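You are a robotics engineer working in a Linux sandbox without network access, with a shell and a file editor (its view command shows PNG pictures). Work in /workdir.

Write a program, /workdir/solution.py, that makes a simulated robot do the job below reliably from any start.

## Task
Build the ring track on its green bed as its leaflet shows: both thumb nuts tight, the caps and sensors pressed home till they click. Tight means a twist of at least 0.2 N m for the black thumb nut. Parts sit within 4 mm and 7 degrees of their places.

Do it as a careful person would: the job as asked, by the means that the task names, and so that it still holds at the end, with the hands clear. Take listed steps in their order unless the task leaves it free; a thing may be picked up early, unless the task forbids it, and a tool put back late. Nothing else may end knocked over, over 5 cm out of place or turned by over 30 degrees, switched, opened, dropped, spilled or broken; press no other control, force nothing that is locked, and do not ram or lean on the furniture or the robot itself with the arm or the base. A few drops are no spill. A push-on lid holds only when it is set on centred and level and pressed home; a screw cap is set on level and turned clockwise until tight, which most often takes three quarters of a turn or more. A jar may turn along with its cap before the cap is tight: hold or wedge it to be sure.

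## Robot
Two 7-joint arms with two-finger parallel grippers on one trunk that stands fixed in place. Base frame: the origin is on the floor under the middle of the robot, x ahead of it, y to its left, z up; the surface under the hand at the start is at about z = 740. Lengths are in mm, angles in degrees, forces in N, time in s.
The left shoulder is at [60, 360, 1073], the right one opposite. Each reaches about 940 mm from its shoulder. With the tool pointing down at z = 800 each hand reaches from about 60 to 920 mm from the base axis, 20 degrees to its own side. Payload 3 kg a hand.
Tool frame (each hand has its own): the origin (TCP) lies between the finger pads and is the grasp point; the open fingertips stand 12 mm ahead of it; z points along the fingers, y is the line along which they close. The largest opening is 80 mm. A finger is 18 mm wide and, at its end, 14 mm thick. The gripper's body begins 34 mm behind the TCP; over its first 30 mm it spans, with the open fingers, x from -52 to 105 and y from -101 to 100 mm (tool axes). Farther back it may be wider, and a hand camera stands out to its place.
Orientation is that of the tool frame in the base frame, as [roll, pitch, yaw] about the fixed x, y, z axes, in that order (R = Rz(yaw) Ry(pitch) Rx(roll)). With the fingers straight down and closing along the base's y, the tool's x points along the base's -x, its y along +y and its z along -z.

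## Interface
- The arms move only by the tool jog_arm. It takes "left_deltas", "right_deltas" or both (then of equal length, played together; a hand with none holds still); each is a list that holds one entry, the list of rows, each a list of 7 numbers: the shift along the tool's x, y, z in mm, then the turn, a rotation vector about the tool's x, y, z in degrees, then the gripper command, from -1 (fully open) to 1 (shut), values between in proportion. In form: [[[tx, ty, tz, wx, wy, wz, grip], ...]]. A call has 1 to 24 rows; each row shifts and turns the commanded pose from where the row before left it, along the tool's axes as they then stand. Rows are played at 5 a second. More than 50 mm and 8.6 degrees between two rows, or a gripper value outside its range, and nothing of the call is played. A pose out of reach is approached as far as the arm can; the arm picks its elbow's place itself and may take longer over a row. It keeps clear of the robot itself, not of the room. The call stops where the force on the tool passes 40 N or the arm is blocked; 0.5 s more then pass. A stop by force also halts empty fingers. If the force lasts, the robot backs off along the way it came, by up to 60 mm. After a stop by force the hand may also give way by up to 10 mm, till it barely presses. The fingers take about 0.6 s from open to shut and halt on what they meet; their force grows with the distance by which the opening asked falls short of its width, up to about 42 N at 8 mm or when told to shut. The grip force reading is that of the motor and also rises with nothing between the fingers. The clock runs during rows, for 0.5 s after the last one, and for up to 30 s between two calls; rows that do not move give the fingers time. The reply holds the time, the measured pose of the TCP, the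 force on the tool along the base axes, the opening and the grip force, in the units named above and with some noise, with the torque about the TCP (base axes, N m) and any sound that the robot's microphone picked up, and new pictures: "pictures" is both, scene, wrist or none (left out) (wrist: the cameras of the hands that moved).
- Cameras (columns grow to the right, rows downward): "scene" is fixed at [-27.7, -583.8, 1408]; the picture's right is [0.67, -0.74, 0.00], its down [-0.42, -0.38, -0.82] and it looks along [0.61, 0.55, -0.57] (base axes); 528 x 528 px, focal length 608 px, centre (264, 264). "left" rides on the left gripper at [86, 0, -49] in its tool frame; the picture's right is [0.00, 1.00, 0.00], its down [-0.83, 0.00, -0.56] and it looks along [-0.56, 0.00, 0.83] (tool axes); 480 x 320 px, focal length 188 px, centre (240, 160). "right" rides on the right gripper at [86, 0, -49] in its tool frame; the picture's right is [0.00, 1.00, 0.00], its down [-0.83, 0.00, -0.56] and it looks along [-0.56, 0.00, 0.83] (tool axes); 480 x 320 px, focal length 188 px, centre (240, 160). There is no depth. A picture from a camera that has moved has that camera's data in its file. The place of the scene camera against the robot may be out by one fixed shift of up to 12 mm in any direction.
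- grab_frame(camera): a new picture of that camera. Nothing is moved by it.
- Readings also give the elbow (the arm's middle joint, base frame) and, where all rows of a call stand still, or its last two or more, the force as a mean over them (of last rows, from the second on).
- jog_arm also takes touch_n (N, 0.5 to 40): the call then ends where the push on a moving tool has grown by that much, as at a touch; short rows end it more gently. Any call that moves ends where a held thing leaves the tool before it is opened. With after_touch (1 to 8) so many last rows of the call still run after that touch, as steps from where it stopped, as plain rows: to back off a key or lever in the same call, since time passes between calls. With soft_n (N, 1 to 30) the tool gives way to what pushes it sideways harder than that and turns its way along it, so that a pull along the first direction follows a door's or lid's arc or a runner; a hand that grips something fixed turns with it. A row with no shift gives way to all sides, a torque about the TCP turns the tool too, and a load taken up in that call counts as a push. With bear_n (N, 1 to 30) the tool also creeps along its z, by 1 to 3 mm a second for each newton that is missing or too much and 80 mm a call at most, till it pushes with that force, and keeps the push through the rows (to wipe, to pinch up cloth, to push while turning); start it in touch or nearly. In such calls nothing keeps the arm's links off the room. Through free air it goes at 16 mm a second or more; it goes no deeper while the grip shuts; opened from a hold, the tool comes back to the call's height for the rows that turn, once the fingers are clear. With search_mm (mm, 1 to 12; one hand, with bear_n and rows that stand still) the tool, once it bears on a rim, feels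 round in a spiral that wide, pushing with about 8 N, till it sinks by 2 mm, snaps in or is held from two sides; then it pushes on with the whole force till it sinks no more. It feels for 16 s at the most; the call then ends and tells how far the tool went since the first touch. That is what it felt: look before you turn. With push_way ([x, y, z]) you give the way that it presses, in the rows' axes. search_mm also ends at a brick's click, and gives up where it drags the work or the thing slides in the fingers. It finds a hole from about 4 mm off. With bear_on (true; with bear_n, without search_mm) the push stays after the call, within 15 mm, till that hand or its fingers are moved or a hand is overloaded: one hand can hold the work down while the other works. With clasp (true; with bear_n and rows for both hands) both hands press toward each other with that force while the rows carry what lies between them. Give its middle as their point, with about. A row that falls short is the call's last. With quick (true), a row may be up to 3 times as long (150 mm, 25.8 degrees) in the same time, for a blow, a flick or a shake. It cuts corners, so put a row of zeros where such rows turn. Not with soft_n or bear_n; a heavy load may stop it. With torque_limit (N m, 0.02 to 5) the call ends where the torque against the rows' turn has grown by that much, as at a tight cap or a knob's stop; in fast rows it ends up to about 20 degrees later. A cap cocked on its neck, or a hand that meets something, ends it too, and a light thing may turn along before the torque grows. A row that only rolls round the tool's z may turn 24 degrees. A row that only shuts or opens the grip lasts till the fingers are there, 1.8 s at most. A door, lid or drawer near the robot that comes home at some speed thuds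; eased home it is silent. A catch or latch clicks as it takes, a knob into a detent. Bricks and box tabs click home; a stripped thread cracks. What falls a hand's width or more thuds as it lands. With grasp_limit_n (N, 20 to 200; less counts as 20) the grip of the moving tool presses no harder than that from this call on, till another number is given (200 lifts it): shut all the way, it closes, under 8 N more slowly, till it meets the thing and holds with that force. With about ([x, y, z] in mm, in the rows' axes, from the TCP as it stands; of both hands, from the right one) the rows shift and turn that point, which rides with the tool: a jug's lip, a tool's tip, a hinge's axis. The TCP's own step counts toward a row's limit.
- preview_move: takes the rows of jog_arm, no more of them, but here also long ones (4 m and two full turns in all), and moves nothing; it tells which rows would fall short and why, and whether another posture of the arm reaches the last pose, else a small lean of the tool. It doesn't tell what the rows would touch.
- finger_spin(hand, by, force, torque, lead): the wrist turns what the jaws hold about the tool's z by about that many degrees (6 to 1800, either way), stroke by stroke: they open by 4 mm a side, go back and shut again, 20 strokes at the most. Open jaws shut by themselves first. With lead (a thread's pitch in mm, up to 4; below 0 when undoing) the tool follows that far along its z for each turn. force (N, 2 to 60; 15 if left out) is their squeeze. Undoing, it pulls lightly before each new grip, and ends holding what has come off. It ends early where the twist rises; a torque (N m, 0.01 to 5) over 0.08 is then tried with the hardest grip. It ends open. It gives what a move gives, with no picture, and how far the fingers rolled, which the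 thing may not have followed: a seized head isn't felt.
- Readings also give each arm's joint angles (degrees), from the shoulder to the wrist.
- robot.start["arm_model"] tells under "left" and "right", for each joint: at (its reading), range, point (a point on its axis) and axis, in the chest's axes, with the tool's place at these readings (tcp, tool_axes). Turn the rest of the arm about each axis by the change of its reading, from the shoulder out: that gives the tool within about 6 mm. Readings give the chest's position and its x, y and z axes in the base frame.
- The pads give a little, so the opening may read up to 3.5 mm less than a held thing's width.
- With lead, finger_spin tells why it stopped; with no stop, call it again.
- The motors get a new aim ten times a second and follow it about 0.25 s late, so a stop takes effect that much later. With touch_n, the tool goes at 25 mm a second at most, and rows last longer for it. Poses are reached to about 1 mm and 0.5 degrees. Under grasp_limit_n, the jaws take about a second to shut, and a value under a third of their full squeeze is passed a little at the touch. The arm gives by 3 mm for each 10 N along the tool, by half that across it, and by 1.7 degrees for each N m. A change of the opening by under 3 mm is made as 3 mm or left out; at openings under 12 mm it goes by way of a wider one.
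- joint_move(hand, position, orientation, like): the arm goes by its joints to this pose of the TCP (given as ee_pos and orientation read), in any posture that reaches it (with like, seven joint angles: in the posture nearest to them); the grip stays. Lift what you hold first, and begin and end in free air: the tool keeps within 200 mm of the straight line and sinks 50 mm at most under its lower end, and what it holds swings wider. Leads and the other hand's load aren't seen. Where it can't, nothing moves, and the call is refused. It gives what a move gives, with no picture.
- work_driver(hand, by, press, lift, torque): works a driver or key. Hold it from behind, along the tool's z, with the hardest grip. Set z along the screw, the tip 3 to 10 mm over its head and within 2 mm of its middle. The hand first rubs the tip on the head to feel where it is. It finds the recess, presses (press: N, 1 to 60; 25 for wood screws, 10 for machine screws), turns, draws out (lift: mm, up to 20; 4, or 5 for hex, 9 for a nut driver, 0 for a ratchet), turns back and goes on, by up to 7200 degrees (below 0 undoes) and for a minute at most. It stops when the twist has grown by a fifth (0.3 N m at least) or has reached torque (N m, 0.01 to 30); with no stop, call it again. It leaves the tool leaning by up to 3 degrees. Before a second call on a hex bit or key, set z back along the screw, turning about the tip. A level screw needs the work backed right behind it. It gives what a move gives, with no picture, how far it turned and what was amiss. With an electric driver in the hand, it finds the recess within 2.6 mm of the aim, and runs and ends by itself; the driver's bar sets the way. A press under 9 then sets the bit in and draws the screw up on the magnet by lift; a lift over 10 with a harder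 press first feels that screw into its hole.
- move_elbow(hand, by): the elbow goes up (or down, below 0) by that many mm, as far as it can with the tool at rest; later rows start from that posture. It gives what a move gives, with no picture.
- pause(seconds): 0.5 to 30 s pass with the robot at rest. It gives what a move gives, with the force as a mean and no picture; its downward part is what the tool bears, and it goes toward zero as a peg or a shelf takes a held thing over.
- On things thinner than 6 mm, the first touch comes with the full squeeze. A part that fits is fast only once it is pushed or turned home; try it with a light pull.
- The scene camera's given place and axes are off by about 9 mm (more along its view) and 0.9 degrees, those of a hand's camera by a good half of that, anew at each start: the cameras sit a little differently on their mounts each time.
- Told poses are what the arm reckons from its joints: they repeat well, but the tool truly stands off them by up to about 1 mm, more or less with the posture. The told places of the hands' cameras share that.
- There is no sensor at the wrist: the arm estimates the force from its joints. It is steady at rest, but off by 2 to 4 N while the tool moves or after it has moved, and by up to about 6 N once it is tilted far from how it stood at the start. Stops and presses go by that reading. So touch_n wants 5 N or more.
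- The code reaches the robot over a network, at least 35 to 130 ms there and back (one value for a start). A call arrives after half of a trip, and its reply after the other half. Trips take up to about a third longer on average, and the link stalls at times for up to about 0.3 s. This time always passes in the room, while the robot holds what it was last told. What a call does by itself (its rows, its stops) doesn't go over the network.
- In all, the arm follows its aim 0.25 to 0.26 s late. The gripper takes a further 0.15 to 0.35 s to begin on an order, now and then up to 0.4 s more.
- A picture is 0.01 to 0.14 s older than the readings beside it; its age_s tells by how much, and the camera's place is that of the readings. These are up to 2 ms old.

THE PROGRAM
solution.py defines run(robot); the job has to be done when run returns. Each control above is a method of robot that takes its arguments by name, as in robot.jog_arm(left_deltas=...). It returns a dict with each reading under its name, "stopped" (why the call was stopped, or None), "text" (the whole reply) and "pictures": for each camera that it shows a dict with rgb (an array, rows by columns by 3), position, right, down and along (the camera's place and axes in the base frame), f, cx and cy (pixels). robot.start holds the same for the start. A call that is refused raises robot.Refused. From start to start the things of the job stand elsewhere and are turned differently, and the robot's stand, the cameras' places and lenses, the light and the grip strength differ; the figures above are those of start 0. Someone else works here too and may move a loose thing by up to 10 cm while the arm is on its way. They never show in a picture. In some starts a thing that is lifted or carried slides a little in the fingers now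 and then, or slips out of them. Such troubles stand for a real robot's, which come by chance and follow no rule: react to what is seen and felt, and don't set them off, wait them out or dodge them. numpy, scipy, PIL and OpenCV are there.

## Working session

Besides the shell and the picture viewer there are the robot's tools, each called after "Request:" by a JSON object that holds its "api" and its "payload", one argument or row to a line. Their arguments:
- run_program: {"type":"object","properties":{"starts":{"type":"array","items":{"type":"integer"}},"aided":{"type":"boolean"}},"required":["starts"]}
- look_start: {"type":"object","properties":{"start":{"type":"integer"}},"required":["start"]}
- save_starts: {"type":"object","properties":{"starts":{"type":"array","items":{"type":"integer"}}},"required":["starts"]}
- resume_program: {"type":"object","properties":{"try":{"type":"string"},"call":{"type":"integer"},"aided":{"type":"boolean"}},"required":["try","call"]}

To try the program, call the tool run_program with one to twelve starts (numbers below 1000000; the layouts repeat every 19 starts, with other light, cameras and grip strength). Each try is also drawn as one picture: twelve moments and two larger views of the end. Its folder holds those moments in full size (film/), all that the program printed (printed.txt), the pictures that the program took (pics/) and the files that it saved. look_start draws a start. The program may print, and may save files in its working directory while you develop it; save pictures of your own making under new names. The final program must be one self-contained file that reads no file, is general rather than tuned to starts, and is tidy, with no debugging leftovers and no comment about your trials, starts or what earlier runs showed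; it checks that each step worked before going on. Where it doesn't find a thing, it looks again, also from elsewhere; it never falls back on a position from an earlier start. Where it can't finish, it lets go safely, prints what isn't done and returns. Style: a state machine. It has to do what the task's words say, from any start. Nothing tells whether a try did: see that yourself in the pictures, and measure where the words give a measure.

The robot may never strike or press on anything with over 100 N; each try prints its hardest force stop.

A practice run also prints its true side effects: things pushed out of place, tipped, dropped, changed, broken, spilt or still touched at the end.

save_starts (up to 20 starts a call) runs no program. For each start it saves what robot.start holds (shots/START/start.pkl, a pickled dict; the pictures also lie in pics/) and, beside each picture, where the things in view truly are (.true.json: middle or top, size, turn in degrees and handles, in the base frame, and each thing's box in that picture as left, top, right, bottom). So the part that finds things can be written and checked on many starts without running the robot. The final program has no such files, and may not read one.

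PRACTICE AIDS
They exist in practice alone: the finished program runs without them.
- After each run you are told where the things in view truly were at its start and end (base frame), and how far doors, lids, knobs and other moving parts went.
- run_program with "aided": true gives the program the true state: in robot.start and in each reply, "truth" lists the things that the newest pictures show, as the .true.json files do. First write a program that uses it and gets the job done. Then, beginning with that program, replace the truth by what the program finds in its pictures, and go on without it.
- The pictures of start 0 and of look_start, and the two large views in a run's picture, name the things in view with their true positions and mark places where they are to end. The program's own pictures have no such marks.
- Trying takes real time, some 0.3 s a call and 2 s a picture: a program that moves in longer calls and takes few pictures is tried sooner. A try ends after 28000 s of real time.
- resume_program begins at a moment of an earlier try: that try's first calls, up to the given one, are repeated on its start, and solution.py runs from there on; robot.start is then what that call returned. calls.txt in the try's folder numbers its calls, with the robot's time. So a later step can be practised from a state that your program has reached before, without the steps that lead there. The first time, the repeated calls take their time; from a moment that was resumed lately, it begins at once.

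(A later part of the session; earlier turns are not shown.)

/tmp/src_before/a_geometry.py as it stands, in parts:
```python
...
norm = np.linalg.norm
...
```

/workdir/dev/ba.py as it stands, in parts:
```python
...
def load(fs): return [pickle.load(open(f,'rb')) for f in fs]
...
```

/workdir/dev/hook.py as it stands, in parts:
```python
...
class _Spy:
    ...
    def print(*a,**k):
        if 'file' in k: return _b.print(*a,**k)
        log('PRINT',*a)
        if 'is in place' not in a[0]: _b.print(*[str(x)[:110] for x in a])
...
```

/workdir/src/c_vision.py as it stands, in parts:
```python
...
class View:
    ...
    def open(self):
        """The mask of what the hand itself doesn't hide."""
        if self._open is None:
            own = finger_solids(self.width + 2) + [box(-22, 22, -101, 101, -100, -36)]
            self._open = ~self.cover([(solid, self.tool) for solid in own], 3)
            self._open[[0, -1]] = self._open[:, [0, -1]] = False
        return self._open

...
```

```bash
cd /workdir && cat dev/hook.py && cat src/f_plan.py src/i_planner.py
```

```text
# ---- dev hook
import pickle as _pk, time as _time, os as _os
np.set_printoptions(suppress=True,linewidth=200,precision=1)
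_LOG=open('log.txt','w'); _J=open('joints.txt','w'); _N=[0]; _CALLS=[0]
def log(*a): print(*a,file=_LOG,flush=True)
def six(T): return np.r_[T[:3,3],turn_of(T)]
def _extra(r): return [l.replace('the force on the tool changed by as much as was asked','TOUCH').split('; the commanded pose')[0] for l in r['text'].split('\n') if l and not l.startswith(('left_','right_','chest','t:','left joints','right joints','picture','pics/')) and '.png' not in l]
class _Spy:
    def __init__(s,r): s._r=r
    def __getattr__(s,n):
        f=getattr(s._r,n)
        if n in('start','Refused'): return f
        def g(**k):
            _CALLS[0]+=1; r=f(**k); side=k.get('hand') or ('left' if 'left_deltas' in k else 'right')
            if side+'_ee_pos' in r:
                _J.write(' '.join(map(str,[_CALLS[0],int(side=='left'),*r[side+'_ee_pos'],*r[side+'_orientation'],*r[side+'_joint angles']]))+'\n'); _J.flush()
                log(f"   #{_CALLS[0]} {n[:3]} {side[0]} t{r['t']:.0f}",np.array(r[side+'_ee_pos']),'F',np.array(r[side+'_ft_force']),'w',r[side+'_grip_width'],*[f'{a}={b}' for a,b in k.items() if a not in(side+'_deltas','pictures','push_way','hand')],*_extra(r))
            elif 'fall short' in r['text']: log(f'   #{_CALLS[0]}',n,r['text'][:200])
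            return r
        return g
_look=Arm.look
def _look2(self):
    v=_look(self); _N[0]+=1; v.name=str(_N[0]); v.truth=self.reply.get('truth'); log('   view',v.name)
    _pk.dump(dict(self.reply['pictures'][self.side],tp=v.tool[:3,3],tR=v.tool[:3,:3],w=v.width,side=self.side,mount=self.camera.mount,tone=self.camera.table_tone,truth=self.reply.get('truth')),open(f'v{_N[0]}.pkl','wb'))
    return v
Arm.look=_look2
_run=run
def run(robot):
    for c in('left','right'):
        if c not in robot.start['pictures']: robot.start['pictures'][c]=robot.grab_frame(camera=c)['pictures'][c]
    try: _run(_Spy(robot))
    except BaseException:
        import traceback; log(traceback.format_exc()); raise
if 'Builder' in globals():
    import builtins as _b
    def print(*a,**k):
        if 'file' in k: return _b.print(*a,**k)
        log('PRINT',*a)
        if 'is in place' not in a[0]: _b.print(*[str(x)[:110] for x in a])
    def _wrap(cls,name,after):
        f=getattr(cls,name)
        def g(self,*a,**k):
            t=_time.process_time(); r=f(self,*a,**k); after(self,r,_time.process_time()-t,*a); return r
        setattr(cls,name,g)
    _REC=[]
    def _rec(views,kind,pose):
        _REC.extend((v.name,kind.name,pose) for v in views); _pk.dump(_REC,open('rec.pkl','wb'))
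    _NM={'weight':'balance weight','nut':'black thumb nut','rail':'cover rail','stop':'end stop','coil':'magnet coil','chute':'ring chute','carrier':'track carrier','cap':'weight cap','spring':'leaf spring','sensor':'ring sensor'}
    def _tr(v,k,held):
        m=carry(v.tool@held,k.shape.middle); t=min([t for t in v.truth or [] if t['name']==_NM[k.name]],key=lambda t:norm(t['centre']-m),default=None)
        if not t: return ''
        c=carry(inv(v.tool),t['centre']); return f"true {c.round()} tilt {t.get('tilt')} err {(carry(held,k.shape.middle)-c).round()}"
    def _dump(b):
        w=b.world; L=lambda ts:[(t.kind.name,t.pose) for t in ts]
        _pk.dump(dict(bed=w.bed,beds=[a.bed for a in b.arms],cams=[(a.camera.mount,a.camera.table_tone) for a in b.arms],aims=[a.aim for a in b.arms],parked=[a.parked for a in b.arms],arm=b.arms.index(b.arm),fast=L(w.fast),loose=L(w.loose),clutter=[(np.ptp(t.kind.shape.corners,axis=0),t.pose) for t in w.clutter],done=[s.done for s in b.steps],lost=b.lost_at,strayed=[t.strayed for t in w.loose]),open(f'state{_CALLS[0]}.pkl','wb'))
    def _state(n):
        f=getattr(Builder,n)
        def g(self):
            log('STATE',n,self.step and self.step.name,'call',_CALLS[0])
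            if n in('choose','search'): _dump(self)
            t=_time.process_time(); r=f(self); t=_time.process_time()-t
            w=self.world; uv=lambda t:carry(inv(w.bed),t.middle).round()
            if n=='choose' and self.step and self.plan and r is not State.SEARCH: p=self.plan; log('plan',p.thing.kind.name,uv(p.thing),'final' if self.final_move else f'ASIDE to {p.goal[:2,3]}',p.arm.side,f'cost {p.cost:.1f} leans {norm(lean_of(p.pick)):.0f} {norm(lean_of(p.place())):.0f}',p.grip[:3,3],'' if r is State.APPROACH else 'UNREACHABLE',f'{t:.0f}s')
            if n in('survey','search'): log('found',*[f'{t.kind.name}{uv(t)}'+(f' tilt{angle_between(t.pose[:3,2],UP):.0f}' if n=='search' else '') for t in w.loose[-(15 if n=='survey' else 1):]],'missing',self.missing,'clutter',*[uv(t)[:2] for t in w.clutter if uv(t)[0]<390],f'{t:.0f}s')
            return r
        setattr(Builder,n,g)
    for _s in State:
        if _s.value: _state(_s.value)
    _wrap(Finder,'in_hand',lambda s,r,t,k,h,*a:(log(f'inhand {r[0]:.2f}',six(r[1]@inv(h)),_tr(s.views[0],k,r[1])),_rec(s.views,k,s.views[0].tool@r[1])))
    _wrap(Finder,'follow',lambda s,r,t,k,p,*a:(log(f'follow {k.name} {r[0]:.2f}',six(inv(p)@r[1])),_rec(s.views[-1:],k,r[1])))
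    _wrap(Finder,'refine',lambda s,r,t,v,k,p,sp=None,*a:sp not in(None,ON_LEVEL,EDGE_ON,NEAR_SEAT,ASKEW) and (log(f'{"base" if sp==IN_PLACE else "refine"} {k.name} {r[0]:.2f}',six(inv(p)@r[1])),_rec(v[:1],k,r[1])))
    def _aim(s,r,t,v): log('seat',r[:3,3],'shift',r[:3,3]-s.plan.place()[:3,3])
    _wrap(Builder,'aim_at_base',_aim)
    _CFG=dict(resume=None,drop=0,kinds=None)
    _init=Builder.__init__
    def _init2(self,robot):
        if not _CFG['resume']: return _init(self,robot)
        st=_pk.load(open(_CFG['resume'],'rb')); _init(self,robot); w=self.world=World(st['bed']); self.planner=Planner(w,self.arms,self.steps)
        w.fast=[Thing(KINDS[k],T) for k,T in st['fast']]; w.loose=[Thing(KINDS[k],T) for k,T in st['loose']]
        w.tape=[Thing(KINDS['tape'],w.bed@shift(363,43))]
        for t,f in zip(w.loose,st.get('strayed',[])): t.strayed=f
        w.clutter=[Thing(fixture('clutter',Shape([block(s[0],s[1],0,22)])),T) for s,T in st['clutter']]
        for i,a in enumerate(self.arms): a.bed=st['beds'][i]; a.camera=Camera(*st['cams'][i]); a.aim=st['aims'][i]; a.parked=st['parked'][i]; a.opening=a.width
        self.arm=self.arms[st['arm']]; self.lost_at=st['lost']
        for s,d in zip(self.steps,st['done']): s.done=d
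        self.find_bed=lambda: State.SEARCH if self.lost_at else State.CHOOSE
        _CALLS[0]=int(re.search(r'state(\d+)',_CFG['resume'])[1])+2
    _ch=Builder.choose
    Builder.choose=lambda self: State.END if _CFG.get('until') and next(s for s in self.steps if s.name==_CFG['until']).done else _ch(self)
    Builder.__init__=_init2
    _travel=Builder.travel; _DROPPED=set()
    def _travel2(self,arm,goal):
        if arm.holding and self.final_move and self.step not in _DROPPED:
            _DROPPED.add(self.step); rng=np.random.default_rng(int(abs(goal[0,3]*1000)))
            if rng.random()<_CFG['drop'] and (not _CFG['kinds'] or self.step.kind.name in _CFG['kinds']):
                c=self.world.obstacles(self.plan.thing).route(arm,arm.aim,goal,self.plan.loaded_hand); P=arm.path([arm.aim]+c); P=P[:int(rng.choice([0,0,0,2,3,4,5]))]
                for i in range(0,len(P),24): arm.jog(P[i:i+24])
                log('INJECT drop',self.step.name,carry(inv(arm.bed),arm.aim[:3,3]).round()); arm.open(arm.width+8); arm.open(0); raise Blocked('injected drop')
        return _travel(self,arm,goal)
    Builder.travel=_travel2
    _bear=Arm.bear
    def _bear2(self,*a,**k):
        r=_bear(self,*a,**k)
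        if _CFG.get('tilt'):
            T=self.robot._r.grab_frame(camera=self.side).get('truth') or []; _CALLS[0]+=1
            log('   TILT',[(t['name'][-6:],t['centre'],t.get('tilt')) for t in T if t['name'] in('cover rail','ring sensor') and t['centre'][2]>800])
        return r
    Arm.bear=_bear2
    _ph=Builder.press_home
    Builder.press_home=lambda s: None if _CFG.get('nopress') and s.tries[s.step,f'fit the {s.step.name}']<2 else _ph(s)
# ----------------------------------------------------------------------------------------------
# Grips and ways that keep clear of everything
# ----------------------------------------------------------------------------------------------

HAND_BODY = [Solid(block(66, 210, -105, 0).low, block(42, 204, -36, -35).high, None),
             block(66, 200, -152, -105), rod(94, -300, -110), box(-53, 0, -16, 16, -78, -43),
             block(28, 32, -13, 13).moved(shift(88, 0, -62) @ turn(y=-34)),
             block(60, 32, -6, 6).moved(shift(55, 0, -80) @ turn(y=-25))]
TIP_GAP = 1.5
MOST_COST = 45.0


@functools.lru_cache
def hand_solids(opening):
    return finger_solids(opening) + HAND_BODY


class Obstacles:
    def __init__(self, things, table):
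        self.bodies, self.table = bodies_of(things), table
        corners = [carry(pose, solid.corners) for solid, pose in self.bodies]
        self.low = np.array([points.min(0) for points in corners])
        self.high = np.array([points.max(0) for points in corners])

    def near(self, points, distance):
        near = (self.low < points.max(0) + distance) & (self.high > points.min(0) - distance)
        return itertools.compress(self.bodies, near.all(1))

    def clearance(self, solids, pose, enough=10.0):
        """How far the solids with that pose are from the nearest thing, up to enough."""
        least, back = enough, inv(pose)
        for solid in solids:
            corners = carry(pose, solid.corners)
            if solid in HAND_BODY:
                least = min(least, corners[:, 2].min() - self.table)
            for other, place in self.near(corners, least):
                between = back @ place
                least = min(least, solid.distance(carry(between, other.points)).min(),
                            other.distance(carry(inv(between), solid.points)).min())
                if least < 0:
                    return least
        return least

    def crowding(self, tool, opening, way=UP):
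        """The cost of the hand's nearness to things as it comes down that way to the pose."""
        least = 10.0
        for height in (0, 12, 30, 55, 85):
            least = self.clearance(hand_solids(opening), shift(*height * way) @ tool, least)
            if least < 1:
                return math.inf
        return 12 / least - 1.2

    def blindness(self, tool, mount):
        """The cost of what stands between the hand's camera and the space before its fingers."""
        eye = carry(tool, mount[:3, 3])
        points = 0.35 * eye + 0.65 * carry(tool, [(0, -8, 8), (0, 8, 8), (0, 0, 22)])
        hidden = [solid.hides(carry(inv(pose), eye), carry(inv(pose), points), 0)
                  for solid, pose in self.near(np.vstack([eye, points]), 0)]
        return 1.5 * np.any(hidden, 0).sum()

    def route(self, arm, start, goal, solids):
        """Corners of a low, clear way for a hand made of these solids, or None."""
        middle = (start[:3, 3] + goal[:3, 3]) / 2
        front = carry(arm.bed, (np.clip(carry(inv(arm.bed), middle)[0], -170, 400), -130, 0))
        best = (0.0, None)
        for height in self.table + np.array([40, 55, 70, 90, 110, 130, 150, 170, 190, 215, 240]):
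            first, last = (shift(z=max(height - pose[2, 3], 0)) @ pose for pose in (start, goal))
            wanted = max(min(self.clearance(solids, pose, 13) for pose in (first, last)) - 1, 4)
            ways = [[shift(*(point - pose[:3, 3])[:2], max(first[2, 3], last[2, 3]) - pose[2, 3]) @ pose]
                    for point in (middle, front) for pose in (first, last)]
            for via in [[]] + ways:
                least = wanted
                for pose in arm.path([first, *via, last], 20, 10):
                    least = self.clearance(solids, pose, least)
                    if least <= best[0]:
                        break
                if least >= wanted or least > best[0]:
                    best = (least, [first, *via, last, goal])
                if least >= wanted:
                    return best[1]
        return best[1]


@dataclass
class Plan:
    """A way to take a thing and put it somewhere.

    twin says how the thing's frame is taken, and grip is the tool's pose in that frame; the open
    fingers come down turned from it by skew. goal is where that frame goes in the bed's, from the
    side that way points to."""
    cost: float
    thing: Thing
    grip: np.ndarray
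    width: float
    skew: float
    arm: Arm = None
    twin: np.ndarray = None
    opening: float = None
    goal: np.ndarray = None
    way: np.ndarray = None

    def __post_init__(self):
        self.first_grip = self.grip

    @property
    def edge_on(self):
        """Whether the thing is a plate held by its faces, of which the camera sees only the edge."""
        return self.width < 6

    @property
    def pick(self):
        tool = self.thing.pose @ self.twin @ self.grip
        return shift(*tool[:3, 3]) @ turn(z=self.skew) @ shift(*-tool[:3, 3]) @ tool

    def place(self, height=0.0):
        return self.arm.bed @ shift(*height * self.way) @ self.goal @ self.grip

    @property
    def loaded_hand(self):
        load = [solid.moved(inv(self.grip)) for solid in self.thing.kind.shape.bodies]
        return hand_solids(round(self.width)) + load

    def aimed(self, goals, obstacles, limit=MOST_COST):
        """This plan with the cheapest of the goals, or None."""
        tools = self.arm.bed @ np.array(goals.poses) @ self.grip
        leans = np.degrees(np.arccos(np.clip(-tools[:, 2, 2], -1, 1)))
        costs = self.cost + goals.costs + (leans / 28) ** 2
        costs += (tools[:, 0, 0] + 1) / 2 + 3 * np.maximum(-tools[:, 2, 0], 0)
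        allowed = (leans < goals.lean) & (np.abs(tools[:, 2, 1]) < 0.35) & (costs < limit)
        way = self.arm.bed[:3, :3] @ goals.way
        best = cheapest([(costs[i] + self.arm.strain(tools[i]), i) for i in np.flatnonzero(allowed)],
                        lambda i: (obstacles.crowding(tools[i], round(self.width + 8), way)
                                   + obstacles.blindness(tools[i], self.arm.camera.mount)), limit)
        return best and replace(self, cost=best[0], goal=goals.poses[best[1]], way=goals.way)


@dataclass
class Goals:
    """Poses in the bed's frame, the side they are come to from, the hand's most lean, and costs."""
    poses: list
    way: np.ndarray
    lean: float
    costs: np.ndarray = 0.0


def cheapest(options, extra, limit):
    """Of (cost, option) pairs, the cheapest once a slow extra cost is added; None over the limit."""
    best = None
    for cost, option in sorted(options, key=by_first):
        if cost >= limit:
            break
        cost += extra(option)
        if cost < limit:
            best, limit = (cost, option), cost
    return best


def cheapest_plan(plans):
    return min(filter(None, plans), key=lambda plan: plan.cost, default=None)


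def grips_of(thing, rough):
    """Plans that hold only a grip on a thing as it lies, each with the twins that it suits.

    Rough grips may also be off the middle, shallow or skew, but for those that a plate would
    slide out of."""
    kind, groups, floor = thing.kind, {}, thing.corners[:, 2].min()
    own = Obstacles([Thing(kind, UPRIGHT)], -math.inf)
    manners = list(itertools.product((0, 15, -15, 30, -30), (0, 6, -6), (0, 3.5),
                                     (0,) if kind.long else (0, 18, -18, 38, -38)) if rough else
                   itertools.product((0, 10, -10, 20, -20, 30, -30, 38, -38, 45, -45), [0], [0], [0]))
    pinches = [*kind.pinches, *kind.handles]
    for twin, (index, (pinch, width, cost)) in itertools.product(kind.twins, enumerate(pinches)):
        frame = thing.pose @ twin @ pinch
        if abs(frame[2, 1]) > (0.14 if kind.round else 0.5):
            continue
        upward = round(math.degrees(math.atan2(frame[2, 0], frame[2, 2])) / 5) * 5
        for (lean, off, shallow, skew), flip in itertools.product(manners, (0, 180)):
            mid_across = abs(pinch[2, 3] - kind.shape.middle[2]) < 1 and width < kind.shape.radius
            if kind.plate and (shallow or skew and (lean or not mid_across)):
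                continue
            key = (index, upward % 360, lean, off, shallow, skew, flip)
            if key not in groups:
                tool = frame @ turn(y=upward) @ shift(x=off) @ turn(y=lean) @ DOWN @ turn(z=flip)
                tips = min(carry(tool, solid.corners)[:, 2].min() for solid in hand_solids(width)[:4])
                grip = inv(thing.pose @ twin) @ shift(z=max(floor + TIP_GAP - tips, 0) + shallow) @ tool
                total = cost + (abs(lean) + abs(skew)) / 10 + abs(off) / 4 + shallow / 2
                fits = own.clearance(HAND_BODY, grip) > 4.5
                groups[key] = (Plan(total if fits else math.inf, thing, grip, width, skew), [],
                               index < len(kind.pinches) and not rough)
            groups[key][1].append(twin)
    return sorted(groups.values(), key=lambda group: group[0].cost)


class Picker:
    """The ways to take one thing, each worked out when it is first asked for."""

    def __init__(self, thing, arms, obstacles, rough=False):
        self.obstacles, self.taken = obstacles, {}
        self.options = list(itertools.product(grips_of(thing, rough), arms))

    def crowding(self, plan):
        jams = plan.skew and self.obstacles.clearance(hand_solids(round(plan.width)), plan.pick, 1) < 0
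        return math.inf if jams else self.obstacles.crowding(plan.pick, plan.opening)

    def take(self, index):
        if index not in self.taken:
            (grip, twins, _), arm = self.options[index]
            plans, span = [], grip.width + abs(grip.skew) / 3
            for twin in twins:
                plan = replace(grip, arm=arm, twin=twin, opening=min(round(span + 14), OPEN))
                cost = grip.cost + 0.5 * arm.parked + arm.strain(plan.pick) + (plan.pick[0, 0] + 1) / 4
                cost += 15 * (plan.edge_on and plan.thing.strayed)
                plans += [(cost, plan), (cost + 2, replace(plan, opening=min(round(span + 6.5), OPEN)))]
            best = cheapest(plans, self.crowding, MOST_COST)
            self.taken[index] = best and replace(best[1], cost=best[0])
        return self.taken[index]

    def first(self, limit=MOST_COST):
        """Some way to take the thing for less than the limit, or None."""
        plans = (self.take(i) for i, ((grip, _, _), _) in enumerate(self.options) if grip.cost < limit)
        return next((plan for plan in plans if plan and plan.cost < limit), None)

    def plan(self, goals, exact=False):
        """The cheapest plan to bring the thing to one of the goals, or None."""
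        best, limit = None, MOST_COST
        for index, ((grip, _, is_exact), _) in enumerate(self.options):
            if grip.cost >= limit or not goals.poses:
                break
            steepest = -(np.array(goals.poses) @ grip.grip)[:, 2, 2].min()
            if (is_exact or not exact) and steepest > math.cos(math.radians(goals.lean)):
                plan = self.take(index) and self.take(index).aimed(goals, self.obstacles, limit)
                if plan:
                    best, limit = plan, plan.cost
        return best


# ----------------------------------------------------------------------------------------------
# Deciding what to move next
# ----------------------------------------------------------------------------------------------

# A part that is let go tipped by this much sinks onto its face; a plate is never left on its edge.
TIPS = [UPRIGHT, turn(y=15), turn(y=-15), turn(x=15), turn(x=-15)]


class Planner:
    def __init__(self, world, arms, steps):
        self.world, self.arms, self.steps = world, arms, steps
        self.vetted = set()

    def obstacles_at(self, step, *without):
        """What will be in the way by the time of a step."""
        earlier = [other for other in self.steps[:self.steps.index(step)] if not other.done]
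        used = [thing for other in earlier if other.kind is not step.kind
                for thing in self.world.stock(other.kind)]
        built = [Thing(other.kind, self.world.bed @ other.place) for other in earlier]
        return self.world.obstacles(*without, *used, more=built)

    def steps_for(self, thing):
        return [step for step in self.steps if step.kind is thing.kind and not step.done]

    def parts_for(self, step):
        """The parts that may serve for a step: one that has come to lie on the work goes first."""
        stock = self.world.stock(step.kind)
        work = [thing for thing in self.world.fast if thing.kind.pinches or thing.kind.name == "bed"]
        return [thing for thing in stock if propped(thing, work, 2)] or stock

    def place(self, step):
        """A plan to bring a part straight to the step's place, or None."""
        pickers = (Picker(thing, self.arms, self.world.obstacles(thing)) for thing in self.parts_for(step))
        return cheapest_plan(picker.plan(step.goals, exact=True) for picker in pickers)

    def goals_on(self, thing, spot, way_up, outlook=True):
        """The ways to lay a thing down there. With outlook, each costs what its next move will."""
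        kind, poses, costs = thing.kind, [], []
        tips = [tip for tip in TIPS if not kind.plate or abs((tip @ way_up)[2, 0]) > 0.2]
        for rest in self.world.rests(thing, spot, way_up):
            cost = self.cost_from(thing, rest, way_up) if outlook else 0
            for tip, twin in itertools.product(tips, kind.twins):
                poses.append(kind.lying(rest, tip @ way_up) @ twin)
                costs.append(cost + 10 * (tip is not UPRIGHT))
        return Goals(poses, UP, 48, np.array(costs))

    def cost_from(self, thing, rest, way_up):
        kind, step = thing.kind, self.steps_for(thing)[0]
        laid = Thing(kind, self.world.bed @ kind.lying(rest, way_up))
        picker = Picker(laid, self.arms, self.obstacles_at(step, thing))
        plan = picker.plan(step.goals, exact=True)
        for nearer in itertools.takewhile(lambda other: other is not way_up, kind.ways_up):
            plan = plan or picker.plan(self.goals_on(thing, rest, nearer, outlook=False))
        return plan.cost / 2 if plan else math.inf

    def shift(self, thing):
        """A plan to lay a thing on a free spot, as near to its usual way up as can be, or None."""
        for rough in (False, True):
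            picker = Picker(thing, self.arms, self.world.obstacles(thing), rough)
            if not picker.first():
                continue
            for way_up, spot in itertools.product(thing.kind.ways_up, self.world.free_spots(thing)):
                plan = (picker.plan(self.goals_on(thing, spot, way_up, outlook=False))
                        and picker.plan(self.goals_on(thing, spot, way_up)))
                if plan:
                    return plan
        return None

    def lay_down(self, plan):
        """The plan for a part in the hand, changed so that it goes to a free spot; or None."""
        thing, obstacles = plan.thing, self.world.obstacles(plan.thing)
        plans = (replace(plan, cost=0).aimed(self.goals_on(thing, spot, way_up, outlook=False), obstacles)
                 for way_up, spot in itertools.product(thing.kind.ways_up, self.world.free_spots(thing)))
        return next(filter(None, plans), None)

    def free(self, thing, waiting=()):
        """A plan to shift a thing, or else a neighbour that keeps the hand from it; or None."""
        plan = self.shift(thing)
        if plan or len(waiting) > 1:
            return plan
        bare = self.world.obstacles(*(set(self.world.loose) - set(waiting)))
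        wish = Picker(thing, self.arms, bare).first() or Picker(thing, self.arms, bare, rough=True).first()
        return wish and self.clear(wish.pick, wish.opening, (*waiting, thing))

    def clear(self, tool, opening, waiting):
        """A plan to take a loose thing out of the way of a hand with that pose, or None."""
        near = [(Obstacles([thing], -math.inf).crowding(tool, opening), thing)
                for thing in self.world.loose if thing not in waiting]
        near.sort(key=by_first, reverse=True)
        self.world.kept = self.world.kept[-3:] + [Thing(fixture("hand", Shape(hand_solids(opening))), tool)]
        return next(filter(None, (self.free(thing, waiting) for cost, thing in near if cost > 1)), None)

    def will_be_walled_in(self, thing):
        if np.greater(np.abs(carry(inv(self.world.bed), thing.middle)[:2]), (230, 180)).any():
            return False
        now = Picker(thing, self.arms, self.world.obstacles(*self.world.loose))
        later = Picker(thing, self.arms, self.obstacles_at(self.steps_for(thing)[-1], *self.world.loose))
        return not later.first(8) and (now.first(8) or not later.first(14))

    def make_room(self, step):
        """A plan to move a part that would be hard to take by the time it is needed, or None."""
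        for thing in self.world.loose:
            if thing.kind is not step.kind and thing not in self.vetted:
                plan = self.will_be_walled_in(thing) and self.free(thing)
                if plan:
                    return plan
                self.vetted.add(thing)
        return None

    def prepare(self, step):
        """A plan that brings the step nearer when its part can't go straight to its place."""
        stock, bare = self.parts_for(step), self.world.obstacles(*self.world.loose)
        for thing in stock:
            wish = Picker(thing, self.arms, bare).plan(step.goals, exact=True)
            plan = wish and (self.clear(wish.place(), wish.opening, [thing])
                             or self.clear(wish.pick, wish.opening, [thing])) or self.free(thing)
            if plan:
                return plan
        handy = Thing(step.kind, self.world.bed @ step.kind.lying(shift(y=-130), step.kind.ways_up[0]))
        wish = Picker(handy, self.arms, bare).plan(step.goals, exact=True)
        return wish and self.clear(wish.place(), wish.opening, stock)
```

```bash
cd /workdir && awk '/STATE choose right nut/{f=1} f' runs/035_start166/log.txt | cut -c1-230 | head -150
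```

```text
STATE choose right nut call 400
   #401 jog l t866 [ 299.8  430.4 1028.3] F [-2.5  0.4 -1.3] w 60.1
plan nut [288.  50.   9.] final right cost 7.7 leans 0 0 [ 0.  0. 14.]  0s
STATE approach right nut call 403
   #404 jog r t871 [ 793.1 -297.6  829.8] F [-0.2 -0.3  0.6] w 39.8
   #405 jog r t872 [ 793.1 -297.6  829.8] F [-0.1 -0.3  0.7] w 39.8
   #406 jog r t873 [ 793.1 -297.6  829.8] F [-0.1 -0.4  0.7] w 39.8
   view 139
follow nut 0.77 [ 0.7 -0.6 -0.  -0.  -0.  -0.7]
   #407 jog r t875 [ 793.  -298.6  785.1] F [1.  1.5 2.5] w 39.8
   #408 jog r t876 [ 793.  -298.6  785.1] F [1.  1.5 2.5] w 39.8
   view 140
follow nut 0.73 [ 0.1 -0.2 -0.1 -0.  -0.   0.2]
STATE grasp right nut call 408
   #409 jog r t878 [ 792.9 -298.5  755.1] F [1.1 0.6 1.2] w 39.8 touch_n=10
   #410 jog r t880 [ 792.9 -298.5  755.2] F [1.2 0.4 1.2] w 24.6
STATE lift right nut call 410
   #411 jog r t881 [ 792.6 -298.5  790.5] F [ 1.2 -1.7 -0.6] w 24.6
STATE carry right nut call 411
   #412 jog r t882 [ 792.6 -298.5  790.5] F [ 1.4 -1.8 -0.5] w 24.6
   view 141
inhand 0.74 [-0.1 -0.2  0.9  0.   1.   0. ] true [-1. -0.  7.] tilt 0 err [ 1.  0. -0.]
   #413 jog r t886 [752.4 -55.2 907. ] F [0.5 0.4 2.3] w 24.6
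STATE insert right nut call 413
   #414 jog r t886 [752.3 -55.1 907.2] F [0.5 0.5 2.3] w 24.6
   view 142
inhand 0.54 [-0.  -0.   0.1 -0.  -0.3  0. ] true [-2. -0.  6.] tilt 1 err [2. 0. 0.]
   #415 jog r t888 [752.3 -55.1 907.1] F [0.4 0.5 2.3] w 24.6 right hand out of reach, approached as far as the arm can: row 1 (row 1: joint 1 at its end (1 is at the shoulder); short by 14.0 mm and 1.0 degrees)
   #416 jog r t889 [751.4 -56.4 920.8] F [ 1.3  0.7 -0.5] w 24.6
PRINT insert: the right arm fell short
STATE recover right nut call 416
   #417 jog r t890 [751.4 -56.3 920.6] F [ 1.3  1.  -0.4] w 24.6
   #418 jog r t891 [750.8 -56.3 940.6] F [-0.9 -0.2 -0.7] w 24.6
STATE carry right nut call 418
   #419 jog r t892 [750.9 -56.5 940.6] F [-0.8 -0.3 -0.7] w 24.6
   view 143
inhand 0.51 [-0.1 -0.1  0.   0.  -0.2 -0. ] true [-1.  0.  7.] tilt 1 err [ 1. -0. -0.]
   #420 jog r t895 [ 753.9 -330.   785.2] F [ 0.6 -0.2  0.8] w 24.6
STATE set_down right nut call 420
   #421 jog r t896 [ 754.  -329.5  785.4] F [ 0.6 -0.1  0.9] w 24.6
   view 144
inhand 0.80 [-0.2 -0.   0.1  0.   0.6 -0. ] true [-1. -0.  6.] tilt 0 err [ 1.  0. -0.]
   #422 jog r t901 [ 754.9 -329.6  755.1] F [ 1.9 -0.9  1.5] w 24.6 touch_n=6 stopped in row 19 (right hand): TOUCH
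   #423 jog r t902 [ 754.9 -329.7  755.1] F [ 1.7 -0.8  1.7] w 33.5
   #424 jog r t904 [ 754.4 -329.8  795. ] F [ 1.2 -0.1 -0.6] w 33.5
STATE search right nut call 424
   #425 jog r t906 [ 732.7 -270.3  920.5] F [0.9 0.2 0. ] w 80.0
   #426 jog r t906 [ 732.8 -270.6  920.2] F [0.9 0.2 0. ] w 80.0
   view 145
   #427 jog r t908 [ 734.4 -390.1  921. ] F [0.8 2.2 1.3] w 80.0
   #428 jog r t909 [ 734.2 -390.3  920.9] F [1.1 1.8 1.8] w 80.0
   view 146
   #429 jog r t910 [ 824.7 -330.1  920.9] F [ 1.1 -0.6  2.3] w 80.0
   #430 jog r t911 [ 824.3 -330.   920.6] F [ 1.1 -0.7  2.5] w 80.0
   view 147
follow nut 0.00 [ 0. -0.  0.  0.  0.  0.]
found nut[320.  12.   9.] tilt0 missing [] clutter 1s
STATE choose right nut call 430
   #432 preview_move right hand would fall short: row 5, 6 (row 5: joint 1 at its end (1 is at the shoulder); short by 7.0 mm and 2.0 degrees; another posture of the arm reaches the last pose)
plan nut [320.  12.   9.] final right cost 6.4 leans 0 0 [ 0.  0. 14.] UNREACHABLE 0s
STATE choose right nut call 432
   #434 preview_move right hand would fall short: row 5, 6 (row 5: joint 1 at its end (1 is at the shoulder); short by 8.0 mm and 2.0 degrees; another posture of the arm reaches the last pose)
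plan nut [320.  12.   9.] final right cost 6.5 leans 0 0 [ 0.  0. 14.] UNREACHABLE 0s
STATE choose right nut call 434
   #436 preview_move right hand would fall short: row 5, 6 (row 5: joint 1 at its end (1 is at the shoulder); short by 8.0 mm and 3.0 degrees; another posture of the arm reaches the last pose)
plan nut [320.  12.   9.] final right cost 6.6 leans 0 0 [ 0.  0. 14.] UNREACHABLE 0s
STATE choose right nut call 436
   #438 preview_move right hand would fall short: row 6, 7 (row 6: joint 1 at its end (1 is at the shoulder); short by 7.0 mm and 5.0 degrees; another posture of the arm reaches the last pose)
plan nut [320.  12.   9.] final right cost 6.9 leans 0 0 [ 0.  0. 14.] UNREACHABLE 0s
STATE choose right nut call 438
   #440 preview_move right hand would fall short: row 5, 6 (row 5: joint 1 at its end (1 is at the shoulder); short by 8.0 mm and 3.0 degrees; another posture of the arm reaches the last pose)
plan nut [320.  12.   9.] final right cost 7.0 leans 0 0 [ 0.  0. 14.] UNREACHABLE 0s
STATE choose right nut call 440
   #442 preview_move right hand would fall short: row 6, 7 (row 6: joint 1 at its end (1 is at the shoulder); short by 8.0 mm and 6.0 degrees; another posture of the arm reaches the last pose)
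plan nut [320.  12.   9.] final right cost 7.2 leans 0 0 [ 0.  0. 14.] UNREACHABLE 0s
STATE choose right nut call 442
   #444 preview_move right hand would fall short: row 6, 7 (row 6: joint 1 at its end (1 is at the shoulder); short by 8.0 mm and 7.0 degrees; another posture of the arm reaches the last pose)
plan nut [320.  12.   9.] final right cost 7.5 leans 0 0 [ 0.  0. 14.] UNREACHABLE 0s
STATE choose right nut call 444
   #446 preview_move right hand would fall short: row 5, 6 (row 5: joint 1, 7 at its end (1 is at the shoulder); short by 9.0 mm and 5.0 degrees; another posture of the arm reaches the last pose)
plan nut [320.  12.   9.] final right cost 8.1 leans 0 0 [ 0.  0. 14.] UNREACHABLE 0s
STATE choose right nut call 446
   #448 preview_move right hand would fall short: row 7, 8 (row 7: joint 1 at its end (1 is at the shoulder); short by 8.0 mm and 9.0 degrees; another posture of the arm reaches the last pose)
plan nut [320.  12.   9.] final right cost 8.1 leans 0 0 [ 0.  0. 14.] UNREACHABLE 0s
STATE choose right nut call 448
plan nut [320.  12.   9.] ASIDE to [317.3 -10. ] right cost 7.3 leans 20 37 [-0.  0. 16.]  4s
STATE approach right nut call 450
   #451 jog r t921 [ 755.4 -330.6  831.6] F [ 1.6 -0.6  0. ] w 40.2
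   #452 jog r t922 [ 755.5 -330.5  831.5] F [ 1.7 -0.5  0.2] w 40.2
   #453 jog r t922 [ 755.5 -330.5  831.5] F [ 1.5 -0.6  0.1] w 40.2
   view 148
follow nut 0.75 [ 0.2 -1.6 -0.   0.   0.   0.1]
   #454 jog r t924 [ 754.1 -330.3  786.3] F [1.4 1.6 0.5] w 40.2
   #455 jog r t925 [ 754.  -330.3  786.4] F [1.4 1.7 0.4] w 40.2
   view 149
follow nut 0.72 [-0.1 -0.3 -0.1 -0.   0.  -1.1]
STATE grasp right nut call 455
   #456 jog r t928 [ 753.7 -329.9  756.1] F [0.6 1.3 0.9] w 40.2 touch_n=10
   #457 jog r t930 [ 753.8 -329.9  756.2] F [0.5 1.3 0.9] w 24.6
STATE lift right nut call 457
   #458 jog r t931 [ 753.9 -329.7  791.4] F [-0.4  0.8 -0.5] w 24.6
STATE carry right nut call 458
   #459 jog r t932 [ 753.9 -329.8  791.4] F [-0.4  0.8 -0.4] w 24.6
   view 150
inhand 0.78 [ 0.  -0.1 -0.1 -0.1 -0.1  0. ] true [ 1. -0.  8.] tilt 0 err [ 2.  0. -1.]
   #460 jog r t936 [ 734.3 -313.9  786. ] F [ 0.9 -0.9 -1.2] w 24.6
STATE set_down right nut call 460
   #461 jog r t937 [ 734.2 -314.   785.9] F [ 1.  -0.8 -1.1] w 24.6
   view 151
inhand 0.78 [ 0.  -0.   0.1 -0.1  0.8  0. ] true [1. 0. 7.] tilt 58 err [ 2. -0. -0.]
   #462 jog r t942 [ 734.2 -313.2  756.7] F [ 1.1 -1.4 -1.5] w 24.6 touch_n=6 stopped in row 20 (right hand): TOUCH
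   #463 jog r t943 [ 734.2 -313.2  756.7] F [ 1.2 -1.5 -1.4] w 33.5
   #464 jog r t945 [ 734.  -313.7  796.6] F [ 1.2 -0.8 -2. ] w 33.5
STATE search right nut call 464
   #465 jog r t949 [ 714.3 -260.7  920.8] F [-0.1 -0.6 -0.3] w 80.0
   #466 jog r t950 [ 714.2 -260.6  920.6] F [ 0.  -0.4 -0.2] w 80.0
   view 152
   #467 jog r t951 [ 714.3 -380.4  920.7] F [1.5 0.3 1. ] w 80.0
   #468 jog r t952 [ 714.4 -380.   920.8] F [1.3 0.2 1.2] w 80.0
   view 153
   #469 jog r t954 [ 804.6 -319.4  921.1] F [ 1.1 -1.   0.4] w 80.0
   #470 jog r t954 [ 804.6 -319.6  921.2] F [ 1.2 -1.1  0.3] w 80.0
   view 154
follow nut 0.12 [ 7.2 -1.8  0.  -0.   0.1 -0. ]
found nut[308.  -8.  11.] tilt57 missing [] clutter 1s
STATE choose right nut call 470
plan nut [308.  -8.  11.] ASIDE to [306.3 -16.4] right cost 3.2 leans 2 2 [-0. -0. 14.]  4s
STATE approach right nut call 472
   #473 jog r t963 [ 737.5 -314.3  829.5] F [ 0.5 -0.4  0.8] w 40.2
   #474 jog r t964 [ 737.5 -314.1  829.7] F [ 0.3 -0.5  0.7] w 40.2
   #475 jog r t965 [ 737.5 -314.1  829.6] F [ 0.3 -0.5  0.9] w 40.2
   view 155
follow nut 0.85 [-0.2 -0.7 -0.4 -2.6  0.   1.7]
   #476 jog r t966 [ 736.8 -314.2  784.7] F [ 1.5 -0.2  0.1] w 40.2
   #477 jog r t967 [ 737.  -314.4  785. ] F [ 1.5 -0.2  0.1] w 40.2
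   view 156
follow nut 0.75 [-0.5  0.1 -0.7  0.5  0.  -0.3]
STATE grasp right nut call 477
   #478 jog r t970 [ 736.9 -315.6  754.2] F [ 2.3 -0.6  0.6] w 40.2 touch_n=10
   #479 jog r t971 [ 736.9 -315.6  754.2] F [ 2.4 -1.1  0.2] w 25.0
STATE lift right nut call 479
   #480 jog r t973 [ 737.5 -315.3  789.7] F [1.4 1.1 0.7] w 25.0
STATE carry right nut call 480
   #481 jog r t974 [ 737.5 -315.3  789.6] F [1.4 1.3 0.8] w 25.0
   view 157
inhand 0.68 [-0.1 -0.2  0.2  0.  -0.3 -0. ] true [3. 0. 3.] tilt 59 err [ 2. -0.  0.]
   #482 jog r t978 [ 738.  -322.3  785.5] F [ 1.6  0.9 -0.2] w 25.0
STATE set_down right nut call 482
   #483 jog r t978 [ 738.  -322.2  785.4] F [ 1.6  0.9 -0.2] w 25.0
   view 158
```

```bash
cd /workdir && python - <<'E'
import numpy as np, pickle
np.set_printoptions(suppress=True,linewidth=200,precision=0)
s=pickle.load(open('shots/0/start.pkl','rb'))
for side in('left','right'): print(side,s['arm_model'][side]['range'], s['arm_model'][side]['at'])
J=np.loadtxt('runs/035_start166/joints.txt')
R=J[J[:,1]==0]
last=None
for r in R[R[:,0]<460]:
    if last is None or np.linalg.norm(r[2:5]-last[2:5])>60: print(r[0],r[2:5],r[5:8],r[8:]); last=r
E
```

```text
left [[-164.0, 164.0], [-99.0, 99.0], [-164.0, 164.0], [6.0, 174.0], [-164.0, 164.0], [-33.0, 179.0], [-209.0, 119.0]] [32.87, -13.79, 7.93, 137.06, 2.3, 56.59, 39.2]
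right [[-164.0, 164.0], [-99.0, 99.0], [-164.0, 164.0], [6.0, 174.0], [-164.0, 164.0], [-33.0, 179.0], [-209.0, 119.0]] [-4.7, -15.81, -0.23, 141.04, -0.05, 54.85, -4.9]
3.0 [ 300. -200. 1080.] [180.   0. 180.] [ 15. -52.  16. 159.  13.  72.  21.]
6.0 [704. -26. 940.] [ 180.    0. -180.] [ 14.  41.  18.  80. -14.  61.  34.]
8.0 [687. -16. 866.] [180.  18. 180.] [ 21.  38.   9.  99. -28.  30.  51.]
12.0 [645. -70. 880.] [180. -18. 180.] [ 8. 42. 21. 86. -7. 71. 29.]
14.0 [706. -34. 870.] [-180.   -0. -100.] [  5.  49.  29.  82. -27.  57. -40.]
16.0 [704. -25. 940.] [ 180.    0. -180.] [ 14.  41.  19.  80. -14.  61.  35.]
17.0 [ 299. -431. 1029.] [ 180.    0. -180.] [-14. -58.  -2. 171.  -2.  67. -15.]
40.0 [ 604. -240.  920.] [ 180.    0. -180.] [ -2.  14.  14. 125.  -5.  41.  16.]
42.0 [ 604. -392.  921.] [ 180.    0. -180.] [-12.  12.   8. 128.  -2.  40.  -2.]
44.0 [ 834. -390.  920.] [-180.    0. -180.] [-6. 53.  6. 60. -5. 67. -0.]
46.0 [ 774. -240.  921.] [-180.    0. -180.] [ 2. 41. 10. 82. -8. 58. 14.]
48.0 [734. -90. 920.] [-180.    0. -180.] [13. 41. 11. 81. -9. 58. 26.]
50.0 [ 299. -428. 1030.] [-180.    0. -180.] [-10. -58.  -6. 171.  -6.  67. -11.]
91.0 [ 791. -151.  861.] [-167.  -22.  -10.] [  14.   44.    2.   95.    4.   16. -161.]
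92.0 [ 872. -105.  832.] [-180.  -30.   21.] [  12.   64.    7.   65.   -7.   22. -181.]
97.0 [ 874. -105.  758.] [-180.  -30.   23.] [  13.   75.    7.   55.   -6.   20. -185.]
101.0 [ 577. -218.  790.] [180. -30. -60.] [ 70.  41. -46. 131.  -6.  20. -82.]
106.0 [ 564. -170.  921.] [-180.    0.  180.] [ 84.  25. -65. 128.  32.  46.  -1.]
108.0 [ 564. -291.  921.] [-180.    0.  180.] [ 79.  20. -71. 134.  29.  43. -12.]
110.0 [ 654. -230.  921.] [-180.    0.  180.] [ 64.  35. -56. 112.  37.  53. -11.]
114.0 [ 601. -317.  852.] [ 180.    0. -178.] [ 59.  33. -54. 126.  43.  41. -26.]
119.0 [ 600. -317.  777.] [ 180.   -0. -178.] [ 50.  41. -42. 124.  51.  35. -31.]
123.0 [744. -11. 875.] [-180.   -1.  -90.] [ 44.  58. -29.  64.  26.  65. -74.]
128.0 [744. -10. 797.] [-180.   -0.  -90.] [ 44.  65. -27.  62.  29.  59. -74.]
133.0 [744. -10. 862.] [-180.   -0.  -90.] [ 44.  59. -28.  64.  27.  64. -74.]
137.0 [ 722. -191.  881.] [178.  10. 180.] [ 56.  45. -47. 102.  46.  42. -13.]
142.0 [ 721. -191.  805.] [177.  10. 180.] [ 50.  51. -39. 100.  52.  36. -18.]
146.0 [744.  28. 865.] [168.  11. 177.] [ 55.  58. -38.  76.  50.  46.   5.]
159.0 [ 300. -431. 1030.] [-180.    0.  180.] [ 27. -73. -41. 168. -40.  82.  20.]
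163.0 [744. -30. 920.] [180.   0. 180.] [ 50.  55. -39.  67.  33.  69.  12.]
167.0 [ 674. -185.  881.] [-177.    0. -179.] [ 58.  40. -47. 105.  34.  51.  -5.]
172.0 [ 675. -186.  805.] [-178.    0. -179.] [ 53.  47. -40. 104.  38.  44.  -7.]
176.0 [744. -77. 866.] [ 168.    1. -180.] [ 45.  52. -34.  81.  46.  56.  -4.]
187.0 [744.   4. 920.] [180.  -0. 180.] [ 48.  58. -36.  59.  32.  72.  16.]
189.0 [ 744. -136.  920.] [180.  -0. 180.] [ 48.  47. -40.  82.  32.  63.   2.]
191.0 [ 300. -430. 1029.] [-180.    0.  180.] [ 26. -72. -40. 168. -38.  81.  18.]
217.0 [ 633. -131.  831.] [-180.  -10.  166.] [ 57.  44. -41. 103.  40.  58.  10.]
222.0 [ 633. -131.  757.] [-180.  -10.  164.] [ 53.  52. -36. 100.  46.  53.   9.]
226.0 [ 744. -104.  825.] [180.  -9. 120.] [ 47.  60. -41.  75.  50.  65.  55.]
237.0 [ 300. -431. 1030.] [-180.    0.  180.] [ 30. -75. -43. 168. -42.  84.  22.]
264.0 [ 705. -352.  828.] [-180.    0. -165.] [ 132.  -55. -124.  102.  -56.   56.   17.]
269.0 [ 703. -352.  755.] [ 180.    0. -167.] [ 136.  -62. -130.   99.  -61.   50.   21.]
273.0 [ 744. -104.  822.] [ 180.   -0. -105.] [ 162.  -71. -120.   76.  -62.   68.  -28.]
286.0 [ 300. -429. 1032.] [-180.   -0. -180.] [ 34. -78. -44. 167. -43.  87.  24.]
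356.0 [ 773. -351.  829.] [-180.   -1. -166.] [ 141.  -66. -122.   82.  -59.   65.   14.]
361.0 [ 774. -353.  754.] [ 180.    0. -167.] [ 143.  -73. -126.   79.  -62.   60.   16.]
365.0 [ 585. -110.  785.] [ 180.    1. -165.] [ 148.  -59. -121.  114.  -69.   52.   52.]
370.0 [564. -51. 921.] [ 180.    0. -180.] [ 147.  -49. -107.  114.  -54.   62.   65.]
372.0 [ 563. -169.  921.] [-180.   -0. -180.] [ 126.  -45. -101.  125.  -54.   59.   56.]
374.0 [ 653. -110.  921.] [-180.    0. -180.] [ 148.  -52. -112.  102.  -54.   66.   54.]
376.0 [ 299. -429. 1030.] [180.   0. 180.] [ 39. -85. -48. 166. -48.  93.  29.]
404.0 [ 793. -298.  830.] [-180.   -0. -150.] [ 144.  -76. -113.   74.  -69.   73.    2.]
409.0 [ 793. -298.  755.] [ 180.    0. -150.] [ 147.  -82. -117.   71.  -72.   68.    2.]
413.0 [752. -55. 907.] [ 180.    1. -165.] [164. -86. -90.  67. -87.  91.  36.]
420.0 [ 754. -330.  785.] [-180.    1. -180.] [ 132.  -85. -105.   86.  -84.   75.   37.]
425.0 [ 733. -270.  920.] [-180.    0.  180.] [133. -73. -98.  91. -73.  82.  42.]
427.0 [ 734. -390.  921.] [180.   0. 180.] [122. -73. -98.  92. -73.  82.  32.]
429.0 [ 825. -330.  921.] [-180.    0.  180.] [ 146.  -76. -102.   61.  -72.   86.   26.]
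451.0 [ 755. -331.  832.] [ 180.   20. -180.] [ 124.  -77. -108.  101.  -95.   56.   48.]
456.0 [ 754. -330.  756.] [-180.   20.  179.] [ 127.  -82. -114.   97. -102.   51.   52.]
```

```bash
cd /workdir && grep -n "fell short\|out of reach\|fall short\|force" runs/035_start161/log.txt | grep -v "force=" | cut -c1-300
```

```text
562:   #295 jog l t508 [644.2 184.5 790.7] F [1. 0. 1.] w 17.3 bear_n=23 heard: snap stops so far: 1, the hardest at 40 N stopped in row 4 (left hand): the force on the tool passed its limit at 40 N (the readings are from after the stop)
814:   #423 jog r t712 [647.4  34.1 904.9] F [ 1.1  1.1 -2.3] w 25.3 right hand out of reach, approached as far as the arm can: row 11 (row 11: joint 1 at its end (1 is at the shoulder); short by 43.0 mm and 0.0 degrees) stops so far: 1, the hardest at 40 N
816:PRINT carry: the right arm fell short
916:   #476 jog r t946 [687.2   1.4 905.3] F [ 0.1  0.2 -0.3] w 24.8 right hand out of reach, approached as far as the arm can: row 6 (row 6: joint 1 at its end (1 is at the shoulder); short by 11.0 mm and 1.0 degrees) stops so far: 1, the hardest at 40 N
918:PRINT carry: the right arm fell short
935:   #486 jog r t963 [480.2  98.2 815.4] F [ 0.2  0.4 -1.1] w 79.5 right hand out of reach, approached as far as the arm can: row 1 (row 1: joint 1, 2 at its end (1 is at the shoulder); short by 12.0 mm and 2.0 degrees) stops so far: 1, the hardest at 40 N
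942:   #491 jog r t968 [542.4  83.4 921.4] F [ 0.4  0.7 -0.1] w 79.5 right hand out of reach, approached as far as the arm can: row 3 (row 3: joint 1 at its end (1 is at the shoulder); short by 14.0 mm and 0.0 degrees) stops so far: 1, the hardest at 40 N
949:   #495 preview_move right hand would fall short: row 5, 6 (row 5: joint 1 at its end (1 is at the shoulder); short by 52.0 mm and 8.0 degrees; another posture of the arm reaches the last pose)
```

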